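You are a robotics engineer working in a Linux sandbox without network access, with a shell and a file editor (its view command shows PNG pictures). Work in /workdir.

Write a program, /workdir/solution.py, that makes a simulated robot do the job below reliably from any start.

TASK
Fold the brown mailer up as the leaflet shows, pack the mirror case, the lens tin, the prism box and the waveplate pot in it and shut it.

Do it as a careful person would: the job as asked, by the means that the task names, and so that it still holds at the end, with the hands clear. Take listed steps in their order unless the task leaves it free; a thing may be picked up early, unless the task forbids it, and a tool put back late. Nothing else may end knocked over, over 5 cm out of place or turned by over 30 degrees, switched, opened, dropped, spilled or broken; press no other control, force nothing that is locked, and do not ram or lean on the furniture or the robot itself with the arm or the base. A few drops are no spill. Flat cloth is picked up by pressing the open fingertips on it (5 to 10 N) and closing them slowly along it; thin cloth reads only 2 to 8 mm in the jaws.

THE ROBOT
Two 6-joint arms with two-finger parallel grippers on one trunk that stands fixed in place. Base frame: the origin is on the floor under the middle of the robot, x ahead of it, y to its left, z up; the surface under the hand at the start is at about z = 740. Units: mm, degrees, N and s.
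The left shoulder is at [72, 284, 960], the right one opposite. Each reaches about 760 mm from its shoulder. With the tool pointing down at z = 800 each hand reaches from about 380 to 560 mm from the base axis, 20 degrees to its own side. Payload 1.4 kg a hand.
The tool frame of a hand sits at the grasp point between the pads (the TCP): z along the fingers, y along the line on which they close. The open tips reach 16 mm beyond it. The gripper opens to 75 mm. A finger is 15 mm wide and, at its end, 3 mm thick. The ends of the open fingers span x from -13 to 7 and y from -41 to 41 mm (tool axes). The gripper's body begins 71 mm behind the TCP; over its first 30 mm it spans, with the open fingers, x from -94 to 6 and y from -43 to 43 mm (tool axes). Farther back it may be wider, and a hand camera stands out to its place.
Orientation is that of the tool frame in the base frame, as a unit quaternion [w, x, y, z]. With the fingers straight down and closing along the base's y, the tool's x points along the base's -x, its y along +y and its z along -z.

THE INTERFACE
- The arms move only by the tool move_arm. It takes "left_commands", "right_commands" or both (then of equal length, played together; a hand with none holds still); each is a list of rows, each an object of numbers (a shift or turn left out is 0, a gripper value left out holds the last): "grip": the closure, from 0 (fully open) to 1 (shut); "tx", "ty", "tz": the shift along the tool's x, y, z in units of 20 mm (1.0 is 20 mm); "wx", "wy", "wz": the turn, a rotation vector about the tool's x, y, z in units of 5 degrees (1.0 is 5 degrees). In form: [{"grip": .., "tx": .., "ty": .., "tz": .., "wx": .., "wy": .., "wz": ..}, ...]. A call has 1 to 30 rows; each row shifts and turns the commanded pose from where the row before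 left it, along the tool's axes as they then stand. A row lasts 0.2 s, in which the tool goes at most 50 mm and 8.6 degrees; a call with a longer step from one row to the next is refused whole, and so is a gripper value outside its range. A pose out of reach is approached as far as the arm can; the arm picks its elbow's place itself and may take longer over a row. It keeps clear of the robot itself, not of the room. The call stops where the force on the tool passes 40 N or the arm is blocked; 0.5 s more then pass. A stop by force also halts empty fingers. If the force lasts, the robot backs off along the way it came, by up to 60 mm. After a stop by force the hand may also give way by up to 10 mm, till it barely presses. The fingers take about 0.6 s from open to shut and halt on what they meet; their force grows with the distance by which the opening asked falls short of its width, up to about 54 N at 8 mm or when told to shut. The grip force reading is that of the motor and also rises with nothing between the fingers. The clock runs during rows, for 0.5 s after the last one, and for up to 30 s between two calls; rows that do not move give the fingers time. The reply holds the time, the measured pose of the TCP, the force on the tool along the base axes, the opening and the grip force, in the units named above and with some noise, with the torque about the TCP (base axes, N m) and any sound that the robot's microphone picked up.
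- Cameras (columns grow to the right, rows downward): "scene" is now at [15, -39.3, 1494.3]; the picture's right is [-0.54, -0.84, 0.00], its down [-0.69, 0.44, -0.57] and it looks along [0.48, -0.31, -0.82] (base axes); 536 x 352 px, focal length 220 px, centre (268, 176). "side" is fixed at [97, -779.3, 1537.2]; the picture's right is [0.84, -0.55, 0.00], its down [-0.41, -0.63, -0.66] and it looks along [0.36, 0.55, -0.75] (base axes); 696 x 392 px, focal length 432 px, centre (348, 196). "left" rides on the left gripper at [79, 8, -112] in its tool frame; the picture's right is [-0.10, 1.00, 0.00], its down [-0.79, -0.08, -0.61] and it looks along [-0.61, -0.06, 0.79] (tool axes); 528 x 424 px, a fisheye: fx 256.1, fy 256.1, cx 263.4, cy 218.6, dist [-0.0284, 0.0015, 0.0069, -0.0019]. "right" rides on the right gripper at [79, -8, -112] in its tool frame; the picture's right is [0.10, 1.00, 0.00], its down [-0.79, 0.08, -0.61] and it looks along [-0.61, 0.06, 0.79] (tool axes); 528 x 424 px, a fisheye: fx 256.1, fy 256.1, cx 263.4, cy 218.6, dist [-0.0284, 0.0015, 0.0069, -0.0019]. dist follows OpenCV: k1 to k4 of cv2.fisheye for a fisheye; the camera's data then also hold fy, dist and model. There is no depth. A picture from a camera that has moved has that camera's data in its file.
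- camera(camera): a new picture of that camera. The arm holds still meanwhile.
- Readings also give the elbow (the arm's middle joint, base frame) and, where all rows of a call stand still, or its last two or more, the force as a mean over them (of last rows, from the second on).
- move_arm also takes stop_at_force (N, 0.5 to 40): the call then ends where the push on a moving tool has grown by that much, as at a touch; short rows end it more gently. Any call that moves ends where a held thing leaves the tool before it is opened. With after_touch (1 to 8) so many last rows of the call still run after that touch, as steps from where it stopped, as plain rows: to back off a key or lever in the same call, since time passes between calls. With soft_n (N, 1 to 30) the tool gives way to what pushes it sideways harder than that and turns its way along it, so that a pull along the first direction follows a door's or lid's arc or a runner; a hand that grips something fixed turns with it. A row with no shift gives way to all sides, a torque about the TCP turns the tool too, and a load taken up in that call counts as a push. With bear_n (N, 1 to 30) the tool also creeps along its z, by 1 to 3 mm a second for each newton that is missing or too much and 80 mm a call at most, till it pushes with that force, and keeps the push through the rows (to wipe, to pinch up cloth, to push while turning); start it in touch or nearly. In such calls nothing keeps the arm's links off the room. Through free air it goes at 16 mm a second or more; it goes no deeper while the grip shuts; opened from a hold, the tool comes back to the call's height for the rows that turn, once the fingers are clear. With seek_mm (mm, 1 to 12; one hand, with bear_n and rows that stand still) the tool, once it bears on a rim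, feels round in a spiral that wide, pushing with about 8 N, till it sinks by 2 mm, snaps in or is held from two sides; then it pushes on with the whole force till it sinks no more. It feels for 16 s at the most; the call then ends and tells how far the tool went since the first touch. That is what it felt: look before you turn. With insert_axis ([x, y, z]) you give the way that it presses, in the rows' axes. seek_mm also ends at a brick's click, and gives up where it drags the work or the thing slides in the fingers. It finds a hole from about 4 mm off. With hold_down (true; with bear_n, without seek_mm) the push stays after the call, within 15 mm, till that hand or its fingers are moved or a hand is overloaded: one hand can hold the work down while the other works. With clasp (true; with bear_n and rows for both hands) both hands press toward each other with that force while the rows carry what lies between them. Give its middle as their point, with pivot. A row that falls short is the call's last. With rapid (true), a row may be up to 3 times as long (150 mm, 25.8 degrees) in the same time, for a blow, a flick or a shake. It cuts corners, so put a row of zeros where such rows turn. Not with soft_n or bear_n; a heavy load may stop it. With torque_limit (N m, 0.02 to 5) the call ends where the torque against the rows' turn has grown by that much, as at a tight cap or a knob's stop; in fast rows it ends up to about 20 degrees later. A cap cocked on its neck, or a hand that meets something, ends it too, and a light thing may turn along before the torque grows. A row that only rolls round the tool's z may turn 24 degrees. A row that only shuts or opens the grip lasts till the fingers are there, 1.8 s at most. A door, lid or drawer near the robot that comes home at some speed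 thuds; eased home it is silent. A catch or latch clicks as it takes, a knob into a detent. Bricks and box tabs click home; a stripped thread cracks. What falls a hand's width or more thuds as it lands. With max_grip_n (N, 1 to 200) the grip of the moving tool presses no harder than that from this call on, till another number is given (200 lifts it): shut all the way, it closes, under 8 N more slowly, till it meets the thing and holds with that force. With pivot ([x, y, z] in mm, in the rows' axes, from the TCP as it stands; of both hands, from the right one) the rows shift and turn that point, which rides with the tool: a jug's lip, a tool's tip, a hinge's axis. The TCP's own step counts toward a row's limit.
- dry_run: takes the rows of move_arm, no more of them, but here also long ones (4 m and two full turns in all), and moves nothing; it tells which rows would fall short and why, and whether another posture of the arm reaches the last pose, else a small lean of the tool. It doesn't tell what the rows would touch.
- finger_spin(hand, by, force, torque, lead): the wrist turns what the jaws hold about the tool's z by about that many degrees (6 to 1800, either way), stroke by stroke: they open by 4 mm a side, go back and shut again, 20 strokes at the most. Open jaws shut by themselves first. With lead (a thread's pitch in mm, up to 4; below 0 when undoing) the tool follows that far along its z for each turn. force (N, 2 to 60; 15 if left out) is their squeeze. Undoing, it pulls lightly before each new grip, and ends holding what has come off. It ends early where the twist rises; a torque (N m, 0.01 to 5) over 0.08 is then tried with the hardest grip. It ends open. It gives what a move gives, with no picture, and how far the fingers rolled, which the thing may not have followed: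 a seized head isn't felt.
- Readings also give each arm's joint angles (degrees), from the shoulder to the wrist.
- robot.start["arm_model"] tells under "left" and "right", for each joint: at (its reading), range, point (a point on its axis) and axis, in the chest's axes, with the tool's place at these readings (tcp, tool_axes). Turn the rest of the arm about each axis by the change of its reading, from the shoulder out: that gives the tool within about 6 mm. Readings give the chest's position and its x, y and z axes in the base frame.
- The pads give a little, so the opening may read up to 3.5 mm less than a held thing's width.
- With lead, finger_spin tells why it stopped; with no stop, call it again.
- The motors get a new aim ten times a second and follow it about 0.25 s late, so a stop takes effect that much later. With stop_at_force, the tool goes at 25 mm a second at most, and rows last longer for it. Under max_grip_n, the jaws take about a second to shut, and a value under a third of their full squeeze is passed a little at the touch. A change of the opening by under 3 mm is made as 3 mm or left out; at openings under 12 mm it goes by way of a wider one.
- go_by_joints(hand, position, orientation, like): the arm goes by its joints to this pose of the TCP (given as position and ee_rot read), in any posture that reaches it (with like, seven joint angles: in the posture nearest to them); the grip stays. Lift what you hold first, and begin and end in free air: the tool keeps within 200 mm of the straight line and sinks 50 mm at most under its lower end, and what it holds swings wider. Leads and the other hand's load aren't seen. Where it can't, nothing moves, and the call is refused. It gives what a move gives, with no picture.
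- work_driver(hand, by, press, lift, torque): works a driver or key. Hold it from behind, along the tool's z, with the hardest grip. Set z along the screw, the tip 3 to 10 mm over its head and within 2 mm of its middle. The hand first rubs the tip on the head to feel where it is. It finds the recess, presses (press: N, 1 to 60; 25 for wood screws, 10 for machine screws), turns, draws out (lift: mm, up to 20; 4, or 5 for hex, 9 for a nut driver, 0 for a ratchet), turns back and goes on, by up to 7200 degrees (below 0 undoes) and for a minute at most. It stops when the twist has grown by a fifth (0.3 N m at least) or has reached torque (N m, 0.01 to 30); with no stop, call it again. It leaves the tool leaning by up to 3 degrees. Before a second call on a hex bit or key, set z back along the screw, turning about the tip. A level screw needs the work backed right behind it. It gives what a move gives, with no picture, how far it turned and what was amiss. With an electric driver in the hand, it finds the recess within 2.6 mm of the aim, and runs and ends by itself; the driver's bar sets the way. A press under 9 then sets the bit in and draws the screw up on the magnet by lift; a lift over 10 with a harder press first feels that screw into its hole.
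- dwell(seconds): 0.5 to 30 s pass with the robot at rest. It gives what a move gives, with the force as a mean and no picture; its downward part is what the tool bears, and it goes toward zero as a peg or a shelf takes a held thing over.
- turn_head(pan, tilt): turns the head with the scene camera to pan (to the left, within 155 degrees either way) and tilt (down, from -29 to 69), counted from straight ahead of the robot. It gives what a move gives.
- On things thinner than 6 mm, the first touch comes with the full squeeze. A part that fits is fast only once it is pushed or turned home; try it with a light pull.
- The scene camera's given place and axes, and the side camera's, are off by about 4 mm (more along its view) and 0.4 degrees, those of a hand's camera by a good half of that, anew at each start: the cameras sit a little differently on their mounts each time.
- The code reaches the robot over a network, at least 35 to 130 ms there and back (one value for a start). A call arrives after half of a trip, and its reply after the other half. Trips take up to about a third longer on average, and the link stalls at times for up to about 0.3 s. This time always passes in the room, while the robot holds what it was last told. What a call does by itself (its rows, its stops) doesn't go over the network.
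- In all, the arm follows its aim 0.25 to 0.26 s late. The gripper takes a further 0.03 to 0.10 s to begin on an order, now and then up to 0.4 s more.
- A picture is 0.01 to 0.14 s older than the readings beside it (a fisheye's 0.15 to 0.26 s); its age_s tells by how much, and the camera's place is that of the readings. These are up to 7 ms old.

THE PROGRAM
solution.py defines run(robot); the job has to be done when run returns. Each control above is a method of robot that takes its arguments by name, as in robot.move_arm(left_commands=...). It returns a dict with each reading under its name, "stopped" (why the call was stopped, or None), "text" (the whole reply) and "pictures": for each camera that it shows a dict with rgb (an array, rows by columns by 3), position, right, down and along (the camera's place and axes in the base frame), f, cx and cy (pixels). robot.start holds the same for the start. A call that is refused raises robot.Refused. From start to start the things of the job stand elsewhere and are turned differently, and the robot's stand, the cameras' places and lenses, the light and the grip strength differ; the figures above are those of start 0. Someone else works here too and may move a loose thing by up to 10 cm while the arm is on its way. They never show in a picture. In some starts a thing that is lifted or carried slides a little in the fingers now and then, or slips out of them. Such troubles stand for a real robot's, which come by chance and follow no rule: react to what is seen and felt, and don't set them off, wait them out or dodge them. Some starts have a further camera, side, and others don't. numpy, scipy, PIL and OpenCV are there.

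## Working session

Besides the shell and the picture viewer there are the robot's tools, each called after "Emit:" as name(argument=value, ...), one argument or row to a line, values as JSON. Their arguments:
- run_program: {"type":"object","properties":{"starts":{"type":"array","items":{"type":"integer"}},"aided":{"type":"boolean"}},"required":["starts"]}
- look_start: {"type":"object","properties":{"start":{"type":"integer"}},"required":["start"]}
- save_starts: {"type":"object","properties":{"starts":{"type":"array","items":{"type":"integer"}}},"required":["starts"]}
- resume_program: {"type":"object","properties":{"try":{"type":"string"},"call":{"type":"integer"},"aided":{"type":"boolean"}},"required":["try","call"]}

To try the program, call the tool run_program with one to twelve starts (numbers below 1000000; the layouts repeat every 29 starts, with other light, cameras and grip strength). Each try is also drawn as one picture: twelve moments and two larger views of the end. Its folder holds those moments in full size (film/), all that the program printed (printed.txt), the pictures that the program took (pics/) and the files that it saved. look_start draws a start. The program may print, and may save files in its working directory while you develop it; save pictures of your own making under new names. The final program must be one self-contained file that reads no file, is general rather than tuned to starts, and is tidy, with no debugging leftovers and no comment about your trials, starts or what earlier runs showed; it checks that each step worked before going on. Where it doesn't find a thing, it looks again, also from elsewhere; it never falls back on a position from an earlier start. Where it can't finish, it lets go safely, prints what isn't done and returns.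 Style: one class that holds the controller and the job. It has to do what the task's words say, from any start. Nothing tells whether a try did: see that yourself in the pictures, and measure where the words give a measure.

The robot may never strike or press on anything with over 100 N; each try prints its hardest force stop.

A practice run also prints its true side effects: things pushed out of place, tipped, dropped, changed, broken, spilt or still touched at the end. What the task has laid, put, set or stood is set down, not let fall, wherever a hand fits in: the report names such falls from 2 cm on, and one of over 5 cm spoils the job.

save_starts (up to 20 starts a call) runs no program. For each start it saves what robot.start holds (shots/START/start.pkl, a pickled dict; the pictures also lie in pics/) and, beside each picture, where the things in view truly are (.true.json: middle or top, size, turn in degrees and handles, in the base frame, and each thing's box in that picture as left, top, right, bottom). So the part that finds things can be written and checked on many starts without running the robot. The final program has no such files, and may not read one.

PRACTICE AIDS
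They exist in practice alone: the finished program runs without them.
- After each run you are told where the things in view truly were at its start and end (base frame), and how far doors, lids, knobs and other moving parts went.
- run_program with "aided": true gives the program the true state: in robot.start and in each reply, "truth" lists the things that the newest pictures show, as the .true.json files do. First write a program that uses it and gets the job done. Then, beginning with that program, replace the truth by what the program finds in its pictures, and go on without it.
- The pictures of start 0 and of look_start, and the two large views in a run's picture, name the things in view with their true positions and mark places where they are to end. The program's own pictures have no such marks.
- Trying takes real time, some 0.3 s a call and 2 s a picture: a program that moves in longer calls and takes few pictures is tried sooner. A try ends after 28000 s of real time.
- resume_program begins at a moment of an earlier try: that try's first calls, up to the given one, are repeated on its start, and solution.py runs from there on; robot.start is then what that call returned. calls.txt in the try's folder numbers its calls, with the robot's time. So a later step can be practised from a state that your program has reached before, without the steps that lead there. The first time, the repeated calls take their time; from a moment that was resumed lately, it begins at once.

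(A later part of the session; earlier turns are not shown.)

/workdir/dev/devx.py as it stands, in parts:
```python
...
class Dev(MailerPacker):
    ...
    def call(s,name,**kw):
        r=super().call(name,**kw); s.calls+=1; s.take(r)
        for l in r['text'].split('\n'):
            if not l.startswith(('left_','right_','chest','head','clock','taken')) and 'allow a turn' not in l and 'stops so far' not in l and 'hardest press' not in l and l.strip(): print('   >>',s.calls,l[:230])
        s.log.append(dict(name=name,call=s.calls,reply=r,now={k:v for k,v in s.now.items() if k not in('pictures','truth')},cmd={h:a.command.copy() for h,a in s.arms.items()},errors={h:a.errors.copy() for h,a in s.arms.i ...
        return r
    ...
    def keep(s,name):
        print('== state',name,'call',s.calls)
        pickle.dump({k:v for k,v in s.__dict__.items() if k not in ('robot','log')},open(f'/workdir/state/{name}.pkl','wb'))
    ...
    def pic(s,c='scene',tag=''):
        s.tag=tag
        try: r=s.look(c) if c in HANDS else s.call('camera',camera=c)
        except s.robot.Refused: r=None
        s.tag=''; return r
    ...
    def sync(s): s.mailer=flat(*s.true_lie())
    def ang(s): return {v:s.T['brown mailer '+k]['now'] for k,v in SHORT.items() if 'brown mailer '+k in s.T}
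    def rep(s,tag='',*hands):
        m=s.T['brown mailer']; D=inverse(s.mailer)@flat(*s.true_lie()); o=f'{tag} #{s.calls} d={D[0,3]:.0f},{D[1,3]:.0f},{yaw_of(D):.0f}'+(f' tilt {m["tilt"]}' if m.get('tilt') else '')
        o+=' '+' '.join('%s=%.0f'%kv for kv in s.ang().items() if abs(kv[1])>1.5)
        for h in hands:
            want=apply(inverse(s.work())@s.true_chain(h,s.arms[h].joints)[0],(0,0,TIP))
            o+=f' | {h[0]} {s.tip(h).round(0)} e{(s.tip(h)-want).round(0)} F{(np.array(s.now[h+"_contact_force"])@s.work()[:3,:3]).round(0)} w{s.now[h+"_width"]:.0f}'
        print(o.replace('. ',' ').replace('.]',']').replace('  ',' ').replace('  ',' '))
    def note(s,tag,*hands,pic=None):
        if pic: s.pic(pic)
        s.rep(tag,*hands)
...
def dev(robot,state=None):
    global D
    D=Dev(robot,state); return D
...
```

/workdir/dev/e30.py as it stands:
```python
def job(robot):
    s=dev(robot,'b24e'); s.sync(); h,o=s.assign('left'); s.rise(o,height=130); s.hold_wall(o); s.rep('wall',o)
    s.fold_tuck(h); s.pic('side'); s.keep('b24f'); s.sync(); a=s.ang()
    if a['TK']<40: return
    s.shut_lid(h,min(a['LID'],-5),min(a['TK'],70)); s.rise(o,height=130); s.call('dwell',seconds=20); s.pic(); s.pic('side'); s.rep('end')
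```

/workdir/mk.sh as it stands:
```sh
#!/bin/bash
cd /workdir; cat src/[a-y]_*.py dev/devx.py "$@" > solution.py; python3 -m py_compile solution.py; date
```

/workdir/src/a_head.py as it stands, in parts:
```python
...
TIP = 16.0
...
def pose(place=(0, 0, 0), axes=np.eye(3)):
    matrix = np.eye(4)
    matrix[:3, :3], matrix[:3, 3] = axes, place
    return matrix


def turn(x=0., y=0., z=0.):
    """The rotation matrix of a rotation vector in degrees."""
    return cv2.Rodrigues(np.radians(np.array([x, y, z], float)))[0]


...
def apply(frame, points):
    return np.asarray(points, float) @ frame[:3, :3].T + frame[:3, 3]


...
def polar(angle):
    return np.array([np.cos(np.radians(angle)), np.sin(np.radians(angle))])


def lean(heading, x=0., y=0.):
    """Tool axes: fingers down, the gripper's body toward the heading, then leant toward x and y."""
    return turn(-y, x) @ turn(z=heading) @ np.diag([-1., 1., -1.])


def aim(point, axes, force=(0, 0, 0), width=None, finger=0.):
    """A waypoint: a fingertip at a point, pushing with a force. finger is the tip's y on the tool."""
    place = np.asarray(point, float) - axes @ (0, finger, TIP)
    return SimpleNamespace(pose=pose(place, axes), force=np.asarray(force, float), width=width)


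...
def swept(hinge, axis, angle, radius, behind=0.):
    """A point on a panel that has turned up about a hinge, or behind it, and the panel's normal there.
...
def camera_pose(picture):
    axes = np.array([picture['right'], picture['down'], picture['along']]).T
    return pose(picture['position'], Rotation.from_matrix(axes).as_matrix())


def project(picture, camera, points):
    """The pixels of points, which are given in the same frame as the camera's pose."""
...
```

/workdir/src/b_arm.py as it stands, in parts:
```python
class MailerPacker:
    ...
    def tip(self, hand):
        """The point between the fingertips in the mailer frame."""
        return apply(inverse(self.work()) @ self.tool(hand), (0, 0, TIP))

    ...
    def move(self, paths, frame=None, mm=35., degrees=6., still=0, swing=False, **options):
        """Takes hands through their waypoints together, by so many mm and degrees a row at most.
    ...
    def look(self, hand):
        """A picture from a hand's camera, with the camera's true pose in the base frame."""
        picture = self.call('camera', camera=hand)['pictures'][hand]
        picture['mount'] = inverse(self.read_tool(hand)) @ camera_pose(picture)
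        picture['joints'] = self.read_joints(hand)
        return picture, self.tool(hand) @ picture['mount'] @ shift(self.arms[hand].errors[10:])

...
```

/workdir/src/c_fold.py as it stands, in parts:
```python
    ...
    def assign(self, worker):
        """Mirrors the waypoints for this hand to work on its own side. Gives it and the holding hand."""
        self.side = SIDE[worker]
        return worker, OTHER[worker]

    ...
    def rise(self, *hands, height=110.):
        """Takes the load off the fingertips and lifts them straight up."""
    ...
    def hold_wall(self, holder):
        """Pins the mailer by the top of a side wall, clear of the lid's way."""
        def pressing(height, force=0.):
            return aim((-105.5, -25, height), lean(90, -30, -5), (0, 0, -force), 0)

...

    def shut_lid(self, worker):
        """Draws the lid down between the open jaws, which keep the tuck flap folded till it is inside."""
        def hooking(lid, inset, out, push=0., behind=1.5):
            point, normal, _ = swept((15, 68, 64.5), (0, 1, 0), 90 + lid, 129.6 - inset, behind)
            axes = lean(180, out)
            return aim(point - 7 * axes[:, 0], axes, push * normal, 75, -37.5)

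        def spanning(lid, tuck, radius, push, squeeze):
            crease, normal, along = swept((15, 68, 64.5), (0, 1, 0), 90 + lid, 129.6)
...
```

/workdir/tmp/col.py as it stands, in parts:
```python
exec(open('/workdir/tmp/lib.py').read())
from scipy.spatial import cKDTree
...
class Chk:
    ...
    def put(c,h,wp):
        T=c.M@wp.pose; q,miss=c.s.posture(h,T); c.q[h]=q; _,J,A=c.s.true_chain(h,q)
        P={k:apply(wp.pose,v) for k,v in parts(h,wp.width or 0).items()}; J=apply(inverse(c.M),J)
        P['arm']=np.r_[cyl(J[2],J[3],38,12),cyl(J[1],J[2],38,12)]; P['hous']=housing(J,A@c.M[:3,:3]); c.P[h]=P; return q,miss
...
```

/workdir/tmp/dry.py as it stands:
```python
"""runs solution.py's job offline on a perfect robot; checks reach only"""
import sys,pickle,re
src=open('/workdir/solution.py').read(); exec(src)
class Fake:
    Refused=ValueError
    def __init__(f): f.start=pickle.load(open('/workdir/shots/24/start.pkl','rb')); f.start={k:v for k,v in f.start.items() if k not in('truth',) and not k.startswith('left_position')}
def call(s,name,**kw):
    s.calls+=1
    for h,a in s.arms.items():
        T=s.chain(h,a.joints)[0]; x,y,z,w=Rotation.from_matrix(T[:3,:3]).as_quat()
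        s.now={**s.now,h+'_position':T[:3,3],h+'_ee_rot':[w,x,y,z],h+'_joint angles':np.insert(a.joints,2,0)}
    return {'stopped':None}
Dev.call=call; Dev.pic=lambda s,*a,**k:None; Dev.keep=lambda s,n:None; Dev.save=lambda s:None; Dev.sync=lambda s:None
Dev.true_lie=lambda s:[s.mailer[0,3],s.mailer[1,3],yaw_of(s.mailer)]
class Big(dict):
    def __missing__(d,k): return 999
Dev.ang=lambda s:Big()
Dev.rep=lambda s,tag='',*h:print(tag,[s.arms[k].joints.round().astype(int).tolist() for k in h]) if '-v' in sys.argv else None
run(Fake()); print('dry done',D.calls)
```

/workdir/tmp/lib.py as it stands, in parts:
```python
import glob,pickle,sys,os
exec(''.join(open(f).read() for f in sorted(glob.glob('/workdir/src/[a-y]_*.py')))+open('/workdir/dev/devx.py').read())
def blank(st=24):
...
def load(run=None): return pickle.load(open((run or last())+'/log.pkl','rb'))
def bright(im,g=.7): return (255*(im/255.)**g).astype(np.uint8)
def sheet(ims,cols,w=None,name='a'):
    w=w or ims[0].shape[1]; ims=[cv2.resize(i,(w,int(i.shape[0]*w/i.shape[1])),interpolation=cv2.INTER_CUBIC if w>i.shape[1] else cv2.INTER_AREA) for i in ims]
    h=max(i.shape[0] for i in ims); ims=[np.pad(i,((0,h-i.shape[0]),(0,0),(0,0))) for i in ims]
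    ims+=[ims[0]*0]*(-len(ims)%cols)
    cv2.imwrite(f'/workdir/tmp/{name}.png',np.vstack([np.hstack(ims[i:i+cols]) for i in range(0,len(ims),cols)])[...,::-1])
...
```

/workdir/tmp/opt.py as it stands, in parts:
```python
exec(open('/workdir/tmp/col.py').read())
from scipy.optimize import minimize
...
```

Emit:
resume_program(
  try="050_start24",
  call=241,
  aided=true,
)

```text
start 24: the program ran to its end; ended at 572 s after 33 calls; force stops 1, the hardest at 42 N; side effects: wj mailer lid is still touched; wj mailer flap is still touched; picture: runs/051_start24/film.png
truly, at the start (base frame, mm): brown mailer middle [378.0, -29.0, 741.0], turned -79.0 degrees; mirror case middle [577.0, 299.0, 749.0], turned -42.0 degrees; brown mailer inside top [382.0, -28.0, 743.0], turned -79.0 degrees; lens tin middle [486.0, 336.0, 749.0], turned 67.0 degrees; prism box middle [292.0, -280.0, 749.0], turned 128.0 degrees; waveplate pot middle [483.0, -475.0, 749.0], turned -160.0 degrees; brown mailer left outer wall middle [351.0, 108.0, 741.0], turned to 0.0 degrees (shut 90.0, open 0.0); brown mailer left wall top middle [345.0, 143.0, 741.0], turned to 0.0 degrees (shut 90.0, open 0.0); brown mailer right front ear middle [308.0, -180.0, 741.0], turned to -0.0 degrees (shut 90.0, open 0.0); brown mailer left front ear middle [257.0, 85.0, 741.0], turned to -0.0 degrees (shut 90.0, open 0.0); brown mailer left inner wall middle [338.0, 176.0, 741.0], turned to 0.0 degrees (shut 90.0, open 0.0); brown mailer front wall middle [282.0, -48.0, 741.0], turned to 0.0 degrees (shut 90.0, open 0.0); brown mailer right outer wall middle [404.0, -167.0, 741.0], turned to 0.0 degrees (shut 90.0, open 0.0); brown mailer right wall top middle [411.0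, -201.0, 741.0], turned to 0.0 degrees (shut 90.0, open 0.0); brown mailer left back ear middle [447.0, 122.0, 741.0], turned to 0.0 degrees (shut 90.0, open 0.0); brown mailer right inner wall middle [417.0, -235.0, 741.0], turned to 0.0 degrees (shut 90.0, open 0.0)
truly, at the end (base frame, mm): brown mailer middle [308.0, -59.0, 747.0], turned -38.0 degrees; mirror case middle [577.0, 299.0, 749.0], turned -42.0 degrees; brown mailer inside top [311.0, -56.0, 748.0], turned -38.0 degrees; lens tin middle [486.0, 336.0, 749.0], turned 67.0 degrees; prism box middle [292.0, -280.0, 749.0], turned 128.0 degrees; waveplate pot middle [483.0, -475.0, 749.0], turned -160.0 degrees; brown mailer tuck flap middle [360.0, 6.0, 960.0], turned to 20.2 degrees (shut 90.0, open 0.0); brown mailer right wall top middle [394.0, -121.0, 810.0], turned to 80.9 degrees (shut 90.0, open 0.0); brown mailer right inner wall middle [389.0, -120.0, 780.0], turned to 98.4 degrees (shut 90.0, open 0.0); brown mailer right outer wall middle [395.0, -125.0, 778.0], turned to 89.6 degrees (shut 90.0, open 0.0); brown mailer lid middle [358.0, 3.0, 869.0], turned to -4.3 degrees (shut 90.0, open 0.0); brown mailer right back ear middle [415.0, -95.0, 774.0], turned to 89.6 degrees (shut 90.0, open 0.0); brown mailer front wall middle [268.0, -110.0, 783.0], turned to 89.6 degrees (shut 90.0, open 0.0); brown mailer left lid wing middle [272.0, 43.0, 874.0], turned to 102.8 degrees (shut 90.0, open 0.0); brown mailer right lid wing middle [416.0, -71.0, 874.0], turned to 102.7 degrees (shut 90.0, open 0.0); brown mailer back wall middle [351.0, -6.0, 773.0], turned to 90.3 degrees (shut 90.0, open 0.0)
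truly, parts that move: brown mailer left outer wall turns from 90 (shut) to 0 (open) degrees: 0 at the start, 0 to 89.6 on the way, 89.6 at the end; brown mailer left wall top turns from 90 (shut) to 0 (open) degrees: 0 at the start, 0 to 82.8 on the way, 82.8 at the end; brown mailer right front ear turns from 90 (shut) to 0 (open) degrees: -0 at the start, -0 to -0 on the way, -0 at the end; brown mailer left front ear turns from 90 (shut) to 0 (open) degrees: -0 at the start, -0 to -0 on the way, -0 at the end; brown mailer left inner wall turns from 90 (shut) to 0 (open) degrees: 0 at the start, 0 to 96.7 on the way, 96.7 at the end; brown mailer front wall turns from 90 (shut) to 0 (open) degrees: 0 at the start, 0 to 89.6 on the way, 89.6 at the end; brown mailer right outer wall turns from 90 (shut) to 0 (open) degrees: 0 at the start, 0 to 89.7 on the way, 89.6 at the end; brown mailer right wall top turns from 90 (shut) to 0 (open) degrees: 0 at the start, 0 to 80.9 on the way, 80.9 at the end
9 LID=-16 TK=56 LFE=90 RFE=90 LBE=90 RBE=90 LO=90 LT=83 LI=97 RO=90 RT=81 RI=99 LW=103 RW=103 | l [ 10 88 172] e[-0 2 -4] F[-1 3 1] w75
hook -15 #247 d=0,0,0 FW=90 BW=90 LID=-12 TK=55 LFE=90 RFE=90 LBE=90 RBE=90 LO=90 LT=83 LI=97 RO=90 RT=81 RI=99 LW=103 RW=103 | l [ 10 58 178] e[ 0 -4 -4] F[-0 2 1] w75
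hook 0 #249 d=0,0,0 FW=90 BW=91 LID=-3 TK=55 LFE=90 RFE=90 LBE=90 RBE=90 LO=90 LT=83 LI=97 RO=90 RT=81 RI=99 LW=103 RW=103 | l [ 9 31 180] e[-0 -1 -1] F[-1 4 1] w75
hook 20 #251 d=0,0,0 FW=90 BW=91 LID=16 TK=55 LFE=90 RFE=90 LBE=90 RBE=90 LO=90 LT=83 LI=97 RO=90 RT=81 RI=99 LW=103 RW=103 | l [ 7 -4 171] e[-2 1 -1] F[-1 3 2] w75
hook 33 #253 d=0,0,0 FW=90 BW=91 LID=26 TK=55 LFE=90 RFE=90 LBE=90 RBE=90 LO=90 LT=83 LI=97 RO=90 RT=81 RI=99 LW=103 RW=103 | l [ 6 -20 163] e[-2 8 3] F[-0 3 3] w75
span 35 65 #255 d=0,0,0 FW=90 BW=91 LID=26 TK=55 LFE=90 RFE=90 LBE=90 RBE=90 LO=90 LT=83 LI=97 RO=90 RT=81 RI=99 LW=103 RW=103 | l [ 6 -16 153] e[-2 9 1] F[ 1 -0 2] w75
span 38 85 #257 d=0,0,0 FW=90 BW=91 LID=25 TK=55 LFE=90 RFE=90 LBE=90 RBE=90 LO=90 LT=83 LI=97 RO=90 RT=81 RI=99 LW=103 RW=103 | l [ 6 -8 135] e[-2 14 3] F[-1 2 3] w75
span 42 100 #259 d=0,0,0 FW=90 BW=91 LID=24 TK=59 LFE=90 RFE=90 LBE=90 RBE=90 LO=90 LT=83 LI=97 RO=90 RT=81 RI=99 LW=103 RW=103 | l [ 7 -0 120] e[-2 17 4] F[-0 1 4] w75
span 45 108 #261 d=0,0,0 FW=90 BW=91 LID=24 TK=65 LFE=90 RFE=90 LBE=90 RBE=90 LO=90 LT=83 LI=97 RO=90 RT=81 RI=99 LW=103 RW=103 | l [ 9 4 114] e[ 0 17 5] F[ 1 -2 5] w75
span 55 108 #263 d=0,0,0 FW=90 BW=91 LID=24 TK=74 LFE=90 RFE=90 LBE=90 RBE=90 LO=90 LT=83 LI=97 RO=90 RT=81 RI=99 LW=103 RW=103 | l [ 7 4 113] e[-1 21 14] F[ 2 -3 9] w75
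span 63 108 #265 d=0,0,0 FW=90 BW=89 LID=28 TK=76 LFE=90 RFE=90 LBE=90 RBE=90 LO=90 LT=83 LI=97 RO=90 RT=81 RI=98 LW=103 RW=103 | l [ 8 6 111] e[-0 25 22] F[ 2 -4 15] w75
span 73 105 #267 d=0,0,0 FW=90 BW=89 LID=33 TK=76 LFE=90 RFE=90 LBE=90 RBE=90 LO=90 LT=83 LI=97 RO=90 RT=81 RI=98 LW=103 RW=103 | l [ 8 3 105] e[-1 25 28] F[ 2 -5 12] w75
== state b24g call 268
entered #271 d=-6,-15,7 tilt 3 FW=90 BW=89 LID=20 TK=56 LFE=90 RFE=90 LBE=90 RBE=90 LO=90 LT=83 LI=97 RO=90 RT=81 RI=98 LW=103 RW=103 | l [ 15 -20 146] e[ 6 6 -4] F[-0 1 -2] w75
   >> 273 stopped in row 8 (left hand): the force on the tool passed its limit at 42 N (the readings are from after the stop); the commanded pose is now the measured one
ABORT stopped [831, 858, 765, 329, 791] s.shut_lid(h); s.rise(o,height=130); s.call('dwell',seconds=20); s.pic(); s.pic('side'); s.rep('end')
```

```bash
cd /workdir && cat > tmp/v.py <<'EOF'
exec(open('/workdir/tmp/lib.py').read())
L=load(); ims=[]
for e in L:
    for c,p in e['reply'].get('pictures',{}).items():
        if e['name']=='camera' and (len(sys.argv)<2 or c==sys.argv[1]):
            im=p['rgb']; 
            if c in('scene','side'):
                cam=camera_pose(p); u=project(p,cam,apply(e['mailer'],(0,0,90))[None])[0].astype(int); r=75 if c=='scene' else 90
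                im=np.pad(im,((r,r),(r,r),(0,0)))[u[1]:u[1]+2*r,u[0]:u[0]+2*r]
            im=cv2.resize(bright(im),(380,380*im.shape[0]//im.shape[1]),interpolation=cv2.INTER_CUBIC); cv2.putText(im,str(e['call']),(5,20),0,.6,(255,255,0),2); ims.append(im)
sheet(ims[-12:],4)
EOF
python3 tmp/v.py; head -5 runs/051_start24/printed.txt | cut -c1-250
```

```text
behind #245 d=0,0,0 FW=90 BW=89 LID=-16 TK=56 LFE=90 RFE=90 LBE=90 RBE=90 LO=90 LT=83 LI=97 RO=90 RT=81 RI=99 LW=103 RW=103 | l [ 10 88 172] e[-0 2 -4] F[-1 3 1] w75
hook -15 #247 d=0,0,0 FW=90 BW=90 LID=-12 TK=55 LFE=90 RFE=90 LBE=90 RBE=90 LO=90 LT=83 LI=97 RO=90 RT=81 RI=99 LW=103 RW=103 | l [ 10 58 178] e[ 0 -4 -4] F[-0 2 1] w75
hook 0 #249 d=0,0,0 FW=90 BW=91 LID=-3 TK=55 LFE=90 RFE=90 LBE=90 RBE=90 LO=90 LT=83 LI=97 RO=90 RT=81 RI=99 LW=103 RW=103 | l [ 9 31 180] e[-0 -1 -1] F[-1 4 1] w75
hook 20 #251 d=0,0,0 FW=90 BW=91 LID=16 TK=55 LFE=90 RFE=90 LBE=90 RBE=90 LO=90 LT=83 LI=97 RO=90 RT=81 RI=99 LW=103 RW=103 | l [ 7 -4 171] e[-2 1 -1] F[-1 3 2] w75
hook 33 #253 d=0,0,0 FW=90 BW=91 LID=26 TK=55 LFE=90 RFE=90 LBE=90 RBE=90 LO=90 LT=83 LI=97 RO=90 RT=81 RI=99 LW=103 RW=103 | l [ 6 -20 163] e[-2 8 3] F[-0 3 3] w75
```

View /workdir/tmp/a.png

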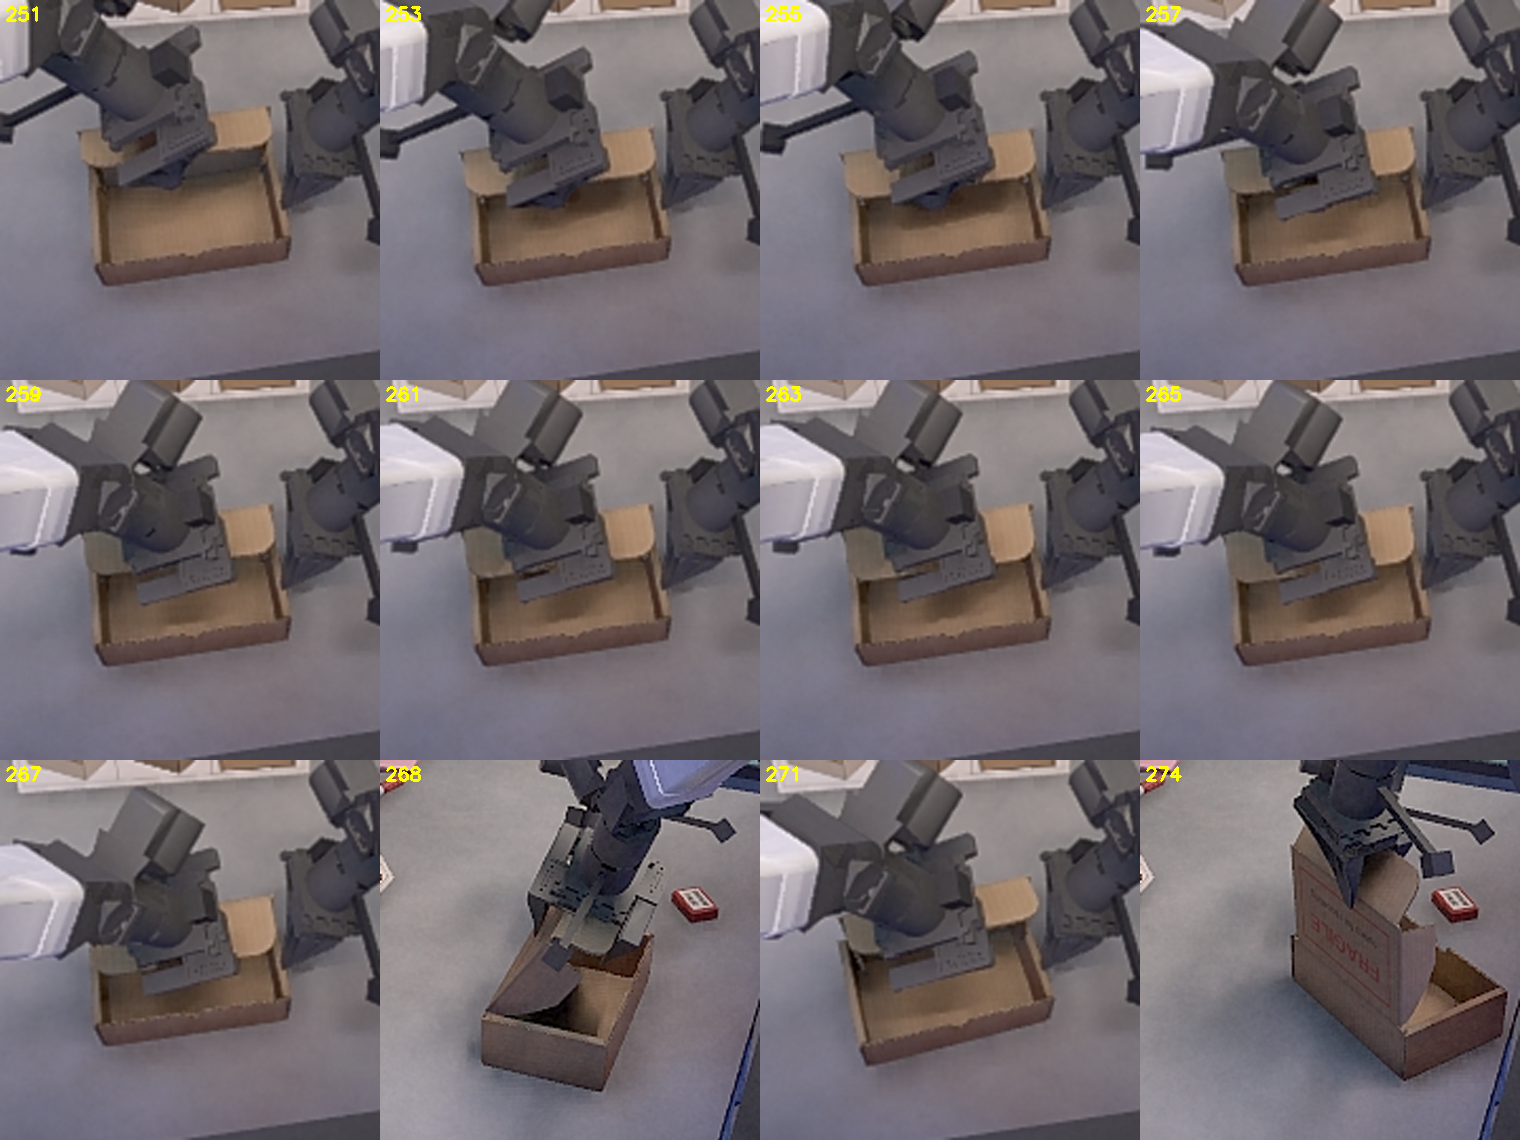

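```bash
cd /workdir && grep -E "^(shut|entered|pressed|tuck|end)" runs/050_start24/printed.txt | sed -E 's/LFE.*RI=[0-9]+//' | cut -c1-200
```

```text
tuck grip #234 d=0,0,0 FW=90 BW=89  LW=103 RW=103 | l [ 19 67 222] e[-1 -1 -5] F[-0 2 1] w2
tuck max #236 d=0,0,0 FW=90 BW=89 LID=-35 TK=107  LW=103 RW=103 | l [ 21 132 173] e[1 2 3] F[ 1 -1 5] w2
tuck rest #240 d=0,0,0 FW=90 BW=89 LID=-15 TK=55  LW=103 RW=103
shut -13 #245 d=0,0,0 FW=90 BW=89 LID=-11 TK=57  LW=103 RW=103 | l [ 9 112 219] e[-1 1 1] F[-1 2 1] w75
shut 0 #247 d=0,0,0 FW=90 BW=89 LID=7 TK=68  LW=103 RW=103 | l [ 7 67 203] e[-3 -5 -2] F[-0 3 3] w75
shut 20 #249 d=0,0,0 FW=90 BW=89 LID=31 TK=68  LW=103 RW=103 | l [ 9 22 177] e[-1 -6 -2] F[-0 1 3] w75
shut 40 #251 d=0,0,0 FW=90 BW=89 LID=55 TK=69  LW=103 RW=103 | l [ 9 -15 130] e[ -1 -13 -6] F[ 0 -4 4] w75
shut 55 #253 d=0,1,-1 FW=90 BW=89 LID=71 TK=74  LW=103 RW=103 | l [ 10 -26 99] e[ -0 -14 -5] F[-0 -5 3] w75
shut 62 #255 d=7,16,-9 FW=90 BW=89 LID=78 TK=71  LW=103 RW=103 | l [ 13 -12 88] e[ 3 4 -5] F[-1 -2 2] w75
shut 72 #257 d=7,16,-9 FW=90 BW=89 LID=84 TK=69  LW=103 RW=103 | l [ 13 -15 77] e[3 6 1] F[ 0 -1 1] w75
entered #259 d=7,16,-9 FW=90 BW=89 LID=47 TK=56  LW=103 RW=103 | l [ 12 -38 145] e[ 2 -3 -5] F[ 0 -0 -1] w75
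pressed #262 d=7,16,-9 FW=91 BW=89 LID=86 TK=55  LW=103 RW=103 | l [ 27 -71 48] e[ 17 -26 -19] F[ 1 -1 1] w0
shut #264 d=7,16,-9 FW=91 BW=89 LID=52 TK=56  LW=103 RW=103 | l [ 12 -48 136] e[ 2 -3 -4] F[-1 -1 -1] w0
end #268 d=7,16,-9 FW=91 BW=89 LID=52 TK=56  LW=103 RW=103
```

```bash
cd /workdir
python3 - <<'EOF'
p='src/c_fold.py'; s=open(p).read()
i=s.index('    def shut_lid')
s=s[:i]+'''    def guide(self, hand, path, tag='', **options):
        """Takes a fingertip through waypoints one by one and makes up for what the soft arm is off at each."""
        offset = np.zeros(3)
        for index, point in enumerate(path):
            for _ in range(3):
                asked = SimpleNamespace(pose=pose(offset) @ point.pose, force=point.force, width=point.width)
                self.move({hand: [asked]}, **options)
                miss = apply(point.pose, (0, 0, TIP)) - self.tip(hand)
                offset = np.clip(offset + .7 * miss, -15, 15)
                if np.linalg.norm(miss) < 3:
                    break
            self.note(f'{tag} {index} off{offset.round()}', hand, pic='scene')

    def shut_lid(self, worker):
        """Draws the lid down by its tuck flap, with a fingertip that keeps the flap folded till it is inside."""
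        def drawing(lid, tuck, out, tilt, load=1., behind=3.):
            hinge = swept((0, 68, 64.5), (0, 1, 0), 90 + lid, 129.6)[0]
            point, normal, along = swept(hinge, (0, 1, 0), 90 + lid + tuck, 43, behind)
            push = (30 + 3.2 * (tuck - 55)) / 43
            pull = (min(190, 105 + 5 * lid) - push * (43 + 129.6 * polar(tuck)[0])) / 129.6 / polar(tuck)[1]
            axes = turn(tilt) @ lean(180, out)
            return aim(point - 6 * axes[:, 0], axes, load * (push * normal + pull * along), 0)

        self.move({worker: [aim((200, 0, 280), lean(140, 40, 0), width=0)]}, swing=True)
        self.move({worker: [drawing(-15, 55, 50, -5, 0, 45)]})
        self.guide(worker, [drawing(-15, 55, 50, -5, 0, 12)] + [drawing(*row) for row in (
            (-10, 57, 50, -5), (5, 60, 45, -5), (20, 63, 40, 0), (35, 69, 35, 5), (45, 81, 30, 12), (52, 95, 28, 18),
            (56, 106, 26, 22), (62, 108, 25, 24), (70, 105, 25, 25))], 'shut', mm=8, degrees=4)
        self.pic('side')
        self.keep('b24g')
        self.move({worker: [drawing(70, 103, 25, 25, 0), drawing(66, 103, 25, 25, 0, 25), aim((0, -70, 160), lean(180, 25, -15))]}, mm=10)
        self.note('entered', worker, pic='scene')
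        if self.ang()['TK'] < 85: return
        self.move({worker: [aim((0, -40, 160), lean(150, 15, -5), width=0)]})
        self.move({worker: [aim((0, -45, 100), lean(150, 15, -5), (0, 0, -3)), aim((0, -50, 67), lean(150, 15, -5), (0, 0, -5)), aim((0, -50, 67), lean(150, 15, -5), (0, 0, -10))]}, mm=8, still=2)
        self.note('pressed', worker, pic='scene')
        self.rise(worker, height=140)
        self.note('shut', worker, pic='scene')
'''
s=s.replace("aim((-105.5, -25, height)","aim((-105.5, -5, height)")
open(p,'w').write(s)
EOF
cat > dev/e31.py <<'EOF'
def job(robot):
    s=dev(robot,'b24f'); s.sync(); h,o=s.assign('left')
    s.rise(o,height=100); s.hold_wall(o)
    s.shut_lid(h); s.rise(o,height=130); s.call('dwell',seconds=20); s.pic(); s.pic('side'); s.rep('end')
EOF
python3 - <<'EOF'
p='/workdir/dev/devx.py'; s=open(p).read()
s=s.replace("for kv in s.ang().items() if abs(kv[1])>1.5)","for kv in s.ang().items() if abs(kv[1])>1.5 and (not tag or abs(kv[1]-s.__dict__.setdefault('shown',{}).get(kv[0],999))>1.5 or kv[0] in getattr(s,'watch',())) and not s.__dict__.setdefault('shown',{}).update([kv]))")
open(p,'w').write(s)
EOF
sed -i "s/s.sync(); h,o=s.assign('left')/s.sync(); s.watch=('LID','TK'); h,o=s.assign('left')/" dev/e31.py
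./mk.sh dev/e31.py && python3 tmp/dry.py -v
```

```text
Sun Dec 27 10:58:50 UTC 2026
shut 0 off[-0. -0.  0.] [[25, 35, 64, 56, 44, -50]]
shut 1 off[ 0. -0. -0.] [[26, 30, 75, 50, 45, -49]]
shut 2 off[ 0. -1. -0.] [[31, 23, 85, 47, 50, -46]]
shut 3 off[ 0. -1. -0.] [[37, 15, 99, 38, 59, -43]]
shut 4 off[ 1. -1. -1.] [[43, 10, 110, 29, 68, -40]]
shut 5 off[ 1.  0. -1.] [[49, 10, 118, 20, 79, -39]]
shut 6 off[ 1.  1. -1.] [[53, 11, 124, 11, 86, -38]]
shut 7 off[ 1.  1. -1.] [[54, 13, 126, 6, 91, -39]]
shut 8 off[ 1.  2. -0.] [[56, 15, 128, 2, 94, -39]]
shut 9 off[1. 2. 0.] [[57, 17, 130, -3, 95, -38]]
entered [[53, 7, 114, 28, 87, -34]]
pressed [[47, 31, 101, 33, 83, -10]]
shut [[47, 25, 92, 48, 83, -10]]
end []
dry done 263
```

Emit:
resume_program(
  try="050_start24",
  call=241,
  aided=true,
)

```text
start 24: the program ran to its end; ended at 606 s after 43 calls; force stops 0; side effects: none; picture: runs/052_start24/film.png
truly, at the start (base frame, mm): brown mailer middle [378.0, -29.0, 741.0], turned -79.0 degrees; mirror case middle [577.0, 299.0, 749.0], turned -42.0 degrees; brown mailer inside top [382.0, -28.0, 743.0], turned -79.0 degrees; lens tin middle [486.0, 336.0, 749.0], turned 67.0 degrees; prism box middle [292.0, -280.0, 749.0], turned 128.0 degrees; waveplate pot middle [483.0, -475.0, 749.0], turned -160.0 degrees; brown mailer left outer wall middle [351.0, 108.0, 741.0], turned to 0.0 degrees (shut 90.0, open 0.0); brown mailer left wall top middle [345.0, 143.0, 741.0], turned to 0.0 degrees (shut 90.0, open 0.0); brown mailer right front ear middle [308.0, -180.0, 741.0], turned to -0.0 degrees (shut 90.0, open 0.0); brown mailer left front ear middle [257.0, 85.0, 741.0], turned to -0.0 degrees (shut 90.0, open 0.0); brown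 mailer left inner wall middle [338.0, 176.0, 741.0], turned to 0.0 degrees (shut 90.0, open 0.0); brown mailer front wall middle [282.0, -48.0, 741.0], turned to 0.0 degrees (shut 90.0, open 0.0); brown mailer right outer wall middle [404.0, -167.0, 741.0], turned to 0.0 degrees (shut 90.0, open 0.0); brown mailer right wall top middle [411.0, -201.0, 741.0], turned to 0.0 degrees (shut 90.0, open 0.0); brown mailer left back ear middle [447.0, 122.0, 741.0], turned to 0.0 degrees (shut 90.0, open 0.0); brown mailer right inner wall middle [417.0, -235.0, 741.0], turned to 0.0 degrees (shut 90.0, open 0.0)
truly, at the end (base frame, mm): brown mailer middle [378.0, 0.0, 741.0], turned -89.0 degrees; mirror case middle [577.0, 299.0, 749.0], turned -42.0 degrees; brown mailer inside top [382.0, 0.0, 743.0], turned -89.0 degrees; lens tin middle [486.0, 336.0, 749.0], turned 67.0 degrees; prism box middle [292.0, -280.0, 749.0], turned 128.0 degrees; waveplate pot middle [483.0, -475.0, 749.0], turned -160.0 degrees; brown mailer right lid wing middle [404.0, -92.0, 862.0], turned to 103.0 degrees (shut 90.0, open 0.0); brown mailer right wall top middle [379.0, -105.0, 804.0], turned to 93.3 degrees (shut 90.0, open 0.0); brown mailer tuck flap middle [380.0, 0.0, 938.0], turned to 55.7 degrees (shut 90.0, open 0.0); brown mailer right outer wall middle [379.0, -109.0, 773.0], turned to 89.6 degrees (shut 90.0, open 0.0); brown mailer right inner wall middle [379.0, -102.0, 773.0], turned to 86.0 degrees (shut 90.0, open 0.0); brown mailer right front ear middle [342.0, -106.0, 772.0], turned to 89.6 degrees (shut 90.0, open 0.0); brown mailer lid middle [425.0, 0.0, 867.0], turned to 15.4 degrees (shut 90.0, open 0.0); brown mailer front wall middle [311.0, -1.0, 773.0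], turned to 89.6 degrees (shut 90.0, open 0.0); brown mailer left lid wing middle [402.0, 92.0, 862.0], turned to 103.0 degrees (shut 90.0, open 0.0); brown mailer left wall top middle [376.0, 105.0, 805.0], turned to 82.7 degrees (shut 90.0, open 0.0)
truly, parts that move: brown mailer left outer wall turns from 90 (shut) to 0 (open) degrees: 0 at the start, 0 to 89.6 on the way, 89.6 at the end; brown mailer left wall top turns from 90 (shut) to 0 (open) degrees: 0 at the start, 0 to 82.7 on the way, 82.7 at the end; brown mailer right front ear turns from 90 (shut) to 0 (open) degrees: -0 at the start, -0 to 89.6 on the way, 89.6 at the end; brown mailer left front ear turns from 90 (shut) to 0 (open) degrees: -0 at the start, -0 to -0 on the way, -0 at the end; brown mailer left inner wall turns from 90 (shut) to 0 (open) degrees: 0 at the start, 0 to 96.6 on the way, 96.6 at the end; brown mailer front wall turns from 90 (shut) to 0 (open) degrees: 0 at the start, 0 to 89.6 on the way, 89.6 at the end; brown mailer right outer wall turns from 90 (shut) to 0 (open) degrees: 0 at the start, 0 to 89.6 on the way, 89.6 at the end; brown mailer right wall top turns from 90 (shut) to 0 (open) degrees: 0 at the start, 0 to 94 on the way, 93.3 at the end
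shut 0 off[-1 2 5] #251 d=0,0,0 FW=90 BW=89 LID=-15 TK=55 LFE=90 RFE=90 LBE=90 RBE=90 LO=90 LT=83 LI=97 RO=90 RT=91 RI=88 LW=103 RW=103 | l [ -4 83 237] e[ 1 -3 -5] F[ 0 -1 -0] w0
shut 1 off[-0 2 6] #253 d=0,0,0 LID=-10 TK=57 | l [ -5 63 227] e[-0 -1 -7] F[-1 4 2] w0
shut 2 off[-0 3 3] #256 d=0,0,0 BW=91 LID=-2 TK=69 | l [ -4 17 220] e[ 0 -3 -2] F[-1 1 2] w0
shut 3 off[-0 4 3] #258 d=0,0,0 LID=13 TK=75 | l [ -4 -21 198] e[ 0 -5 -3] F[-0 0 1] w0
shut 4 off[-0 -2 0] #261 d=0,0,0 LID=25 TK=84 RT=93 | l [ -5 -46 167] e[1 3 0] F[0 0 1] w0
shut 5 off[-1 -5 -2] #264 d=0,0,0 LID=36 TK=93 | l [ -5 -59 137] e[1 6 2] F[0 1 2] w0
shut 6 off[-9 -7 7] #268 d=0,0,0 LID=15 TK=56 | l [ -4 -60 112] e[10 7 -7] F[ 2 -1 -0] w0
shut 7 off[ -9 -12 1] #271 d=0,0,0 LID=15 TK=56 | l [ -5 -55 101] e[ 9 13 -1] F[-1 0 1] w0
shut 8 off[ -8 -15 -1] #274 d=0,0,0 LID=15 TK=56 | l [ -7 -57 87] e[ 7 15 1] F[-0 1 -0] w0
shut 9 off[ -5 -15 -2] #277 d=0,0,0 LID=15 TK=56 RI=86 | l [ -5 -61 67] e[ 5 16 2] F[-1 0 -1] w0
== state b24g call 278
entered #280 d=0,0,0 LID=15 TK=56 | l [ -0 -73 157] e[-0 -3 -3] F[-0 -0 -1] w0
end #284 d=0,0,0 LID=15 TK=56
```

```bash
cd /workdir && python3 - <<'EOF'
p='src/c_fold.py'; s=open(p).read()
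i=s.index('    def shut_lid'); j=s.index("        self.pic('side')",i)
s=s[:i]+'''    def shut_lid(self, worker):
        """Draws the lid down with one fingertip, while the other keeps the tuck flap folded till it is inside."""
        def hooking(lid, inset, out, tilt, width, push=0., behind=1.5, squeeze=0.):
            point, normal, along = swept((0, 68, 64.5), (0, 1, 0), 90 + lid, 129.6 - inset, behind)
            axes = turn(tilt) @ lean(180, out)
            return aim(point - 7 * axes[:, 0], axes, push * normal - squeeze * along, width, -width / 2)

        def spanning(lid, tuck, push, squeeze):
            ahead, below = 42 * polar(tuck)
            rise = np.degrees(np.arcsin(below / 52))
            return hooking(lid, 52 * polar(rise)[0] - ahead, 25, lid - 90 + rise, 52, push, squeeze=squeeze)

        self.move({worker: [aim((200, 60, 280), lean(150, 40, 0), width=75)]}, swing=True)
        self.move({worker: [hooking(-22, -45, 45, 0, 75, behind=12), hooking(-22, 12, 45, 0, 75, behind=12)]})
        self.guide(worker, [hooking(*row) for row in (
            (-5, 16, 40, 0, 75, 1), (20, 16, 32, -5, 75, 1.8), (46, 15, 27, -12, 75, 1.8), (46, 15, 27, -12, 52, 1.8))],
            'hook', mm=12, degrees=4)
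        self.guide(worker, [spanning(*row) for row in (
            (47, 75, 1.5, 2.5), (49, 95, 1.2, 4), (52, 110, 1.2, 5), (62, 112, 1.2, 5), (71, 108, 1.2, 5))], 'span', mm=6, degrees=4)
'''+s[j:]
s=s.replace("self.move({worker: [drawing(70, 103, 25, 25, 0), drawing(66, 103, 25, 25, 0, 25), aim((0, -70, 160), lean(180, 25, -15))]}, mm=10)",
"self.move({worker: [spanning(71, 100, 0, 0), aim((0, -45, 150), lean(180, 25, -15), width=60)]}, mm=10)")
open(p,'w').write(s)
EOF
./mk.sh dev/e31.py && python3 tmp/dry.py -v; cat > tmp/t.py <<'EOF'
exec(open('/workdir/tmp/col.py').read())
c=Chk(381,0,-90)
A=dict(FW=90,BW=90,LFE=90,RFE=90,LBE=90,RBE=90,LO=90,LT=85,LI=95,RO=90,RT=85,RI=95,LW=102,RW=102)
hold=aim((-105.5,-5,66.5),lean(90,-30,-5),width=0); c.put('left',hold)
def hooking(lid, inset, out, tilt, width, push=0., behind=1.5, squeeze=0.):
    point, normal, along = swept((0, 68, 64.5), (0, 1, 0), 90 + lid, 129.6 - inset, behind)
    axes = turn(tilt) @ lean(180, out)
    return aim(point - 7 * axes[:, 0], axes, push * normal - squeeze * along, width, -width / 2)
def spanning(lid, tuck, push=0, squeeze=0):
    ahead, below = 42 * polar(tuck)
    rise = np.degrees(np.arcsin(below / 52)); print('a',52 * polar(rise)[0] - ahead,'tilt',lid-90+rise)
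    return hooking(lid, 52 * polar(rise)[0] - ahead, 25, lid - 90 + rise, 52, push, squeeze=squeeze)
for r in ((-5, 16, 40, 0, 75, 1), (20, 16, 32, -5, 75, 1.8), (46, 15, 27, -12, 75, 1.8), (46, 15, 27, -12, 52, 1.8)): c(f'hook {r}',dict(A,LID=r[0],TK=55),right=hooking(*r))
for r in ((47,75),(49,95),(52,110),(62,112),(71,108)): c(f'span {r}',dict(A,LID=r[0],TK=r[1]),right=spanning(*r))
EOF
python3 tmp/t.py
```

```text
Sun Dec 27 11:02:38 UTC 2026
hook 0 off[ 0. -1.  0.] [[32, 27, 85, 42, 57, -49]]
hook 1 off[ 0. -1.  0.] [[37, 26, 85, 51, 62, -45]]
hook 2 off[ 0. -2. -1.] [[41, 27, 88, 54, 62, -41]]
hook 3 off[ 0. -1. -1.] [[40, 29, 85, 55, 62, -42]]
span 0 off[ 1. -0. -1.] [[47, 18, 105, 32, 79, -40]]
span 1 off[ 1.  0. -1.] [[48, 18, 109, 25, 82, -41]]
span 2 off[ 1.  1. -1.] [[46, 20, 108, 24, 81, -42]]
span 3 off[ 1.  1. -0.] [[50, 18, 119, 10, 88, -42]]
span 4 off[ 1.  1. -0.] [[55, 18, 130, -7, 98, -42]]
entered [[50, 11, 112, 26, 86, -37]]
pressed [[47, 31, 101, 33, 83, -10]]
shut [[47, 25, 92, 48, 83, -10]]
end []
dry done 262
hook (-5, 16, 40, 0, 75, 1) | r q[ 31 28 82 44 57 -51] tip-LID:0 tip-TK:0 fing-LID:0 fing-TK:0
hook (20, 16, 32, -5, 75, 1.8) | r q[ 37 27 83 53 62 -48] tip-LID:2
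hook (46, 15, 27, -12, 75, 1.8) | r q[ 40 28 85 56 62 -44] tip-LID:1
hook (46, 15, 27, -12, 52, 1.8) | r q[ 39 30 82 57 62 -45] tip-LID:1
a 21.659057430742223 tilt 8.276221817037467
span (47, 75) | r q[ 46 19 103 33 79 -43] tip-LID:1 tip-TK:-1
a 34.5377101369227 tilt 12.573456274217449
span (49, 95) | r q[ 47 19 108 26 82 -44] tip-LID:1 tip-TK:-1
a 48.22261914741142 tilt 11.37457938661396
span (52, 110) | r q[ 46 21 107 26 80 -45] tip-LID:1 tip-TK:-1 fing-TK:1
a 50.19421249456879 tilt 20.493389597464756
span (62, 112) | r q[ 50 19 118 11 88 -45] tip-LID:1 tip-TK:-1 fing-TK:0 | hands 78
a 46.27206161224895 tilt 31.189037155457058
span (71, 108) | r q[ 55 18 129 -6 98 -45] tip-LID:1 tip-TK:-1 fing-TK:1 | hands 78
```

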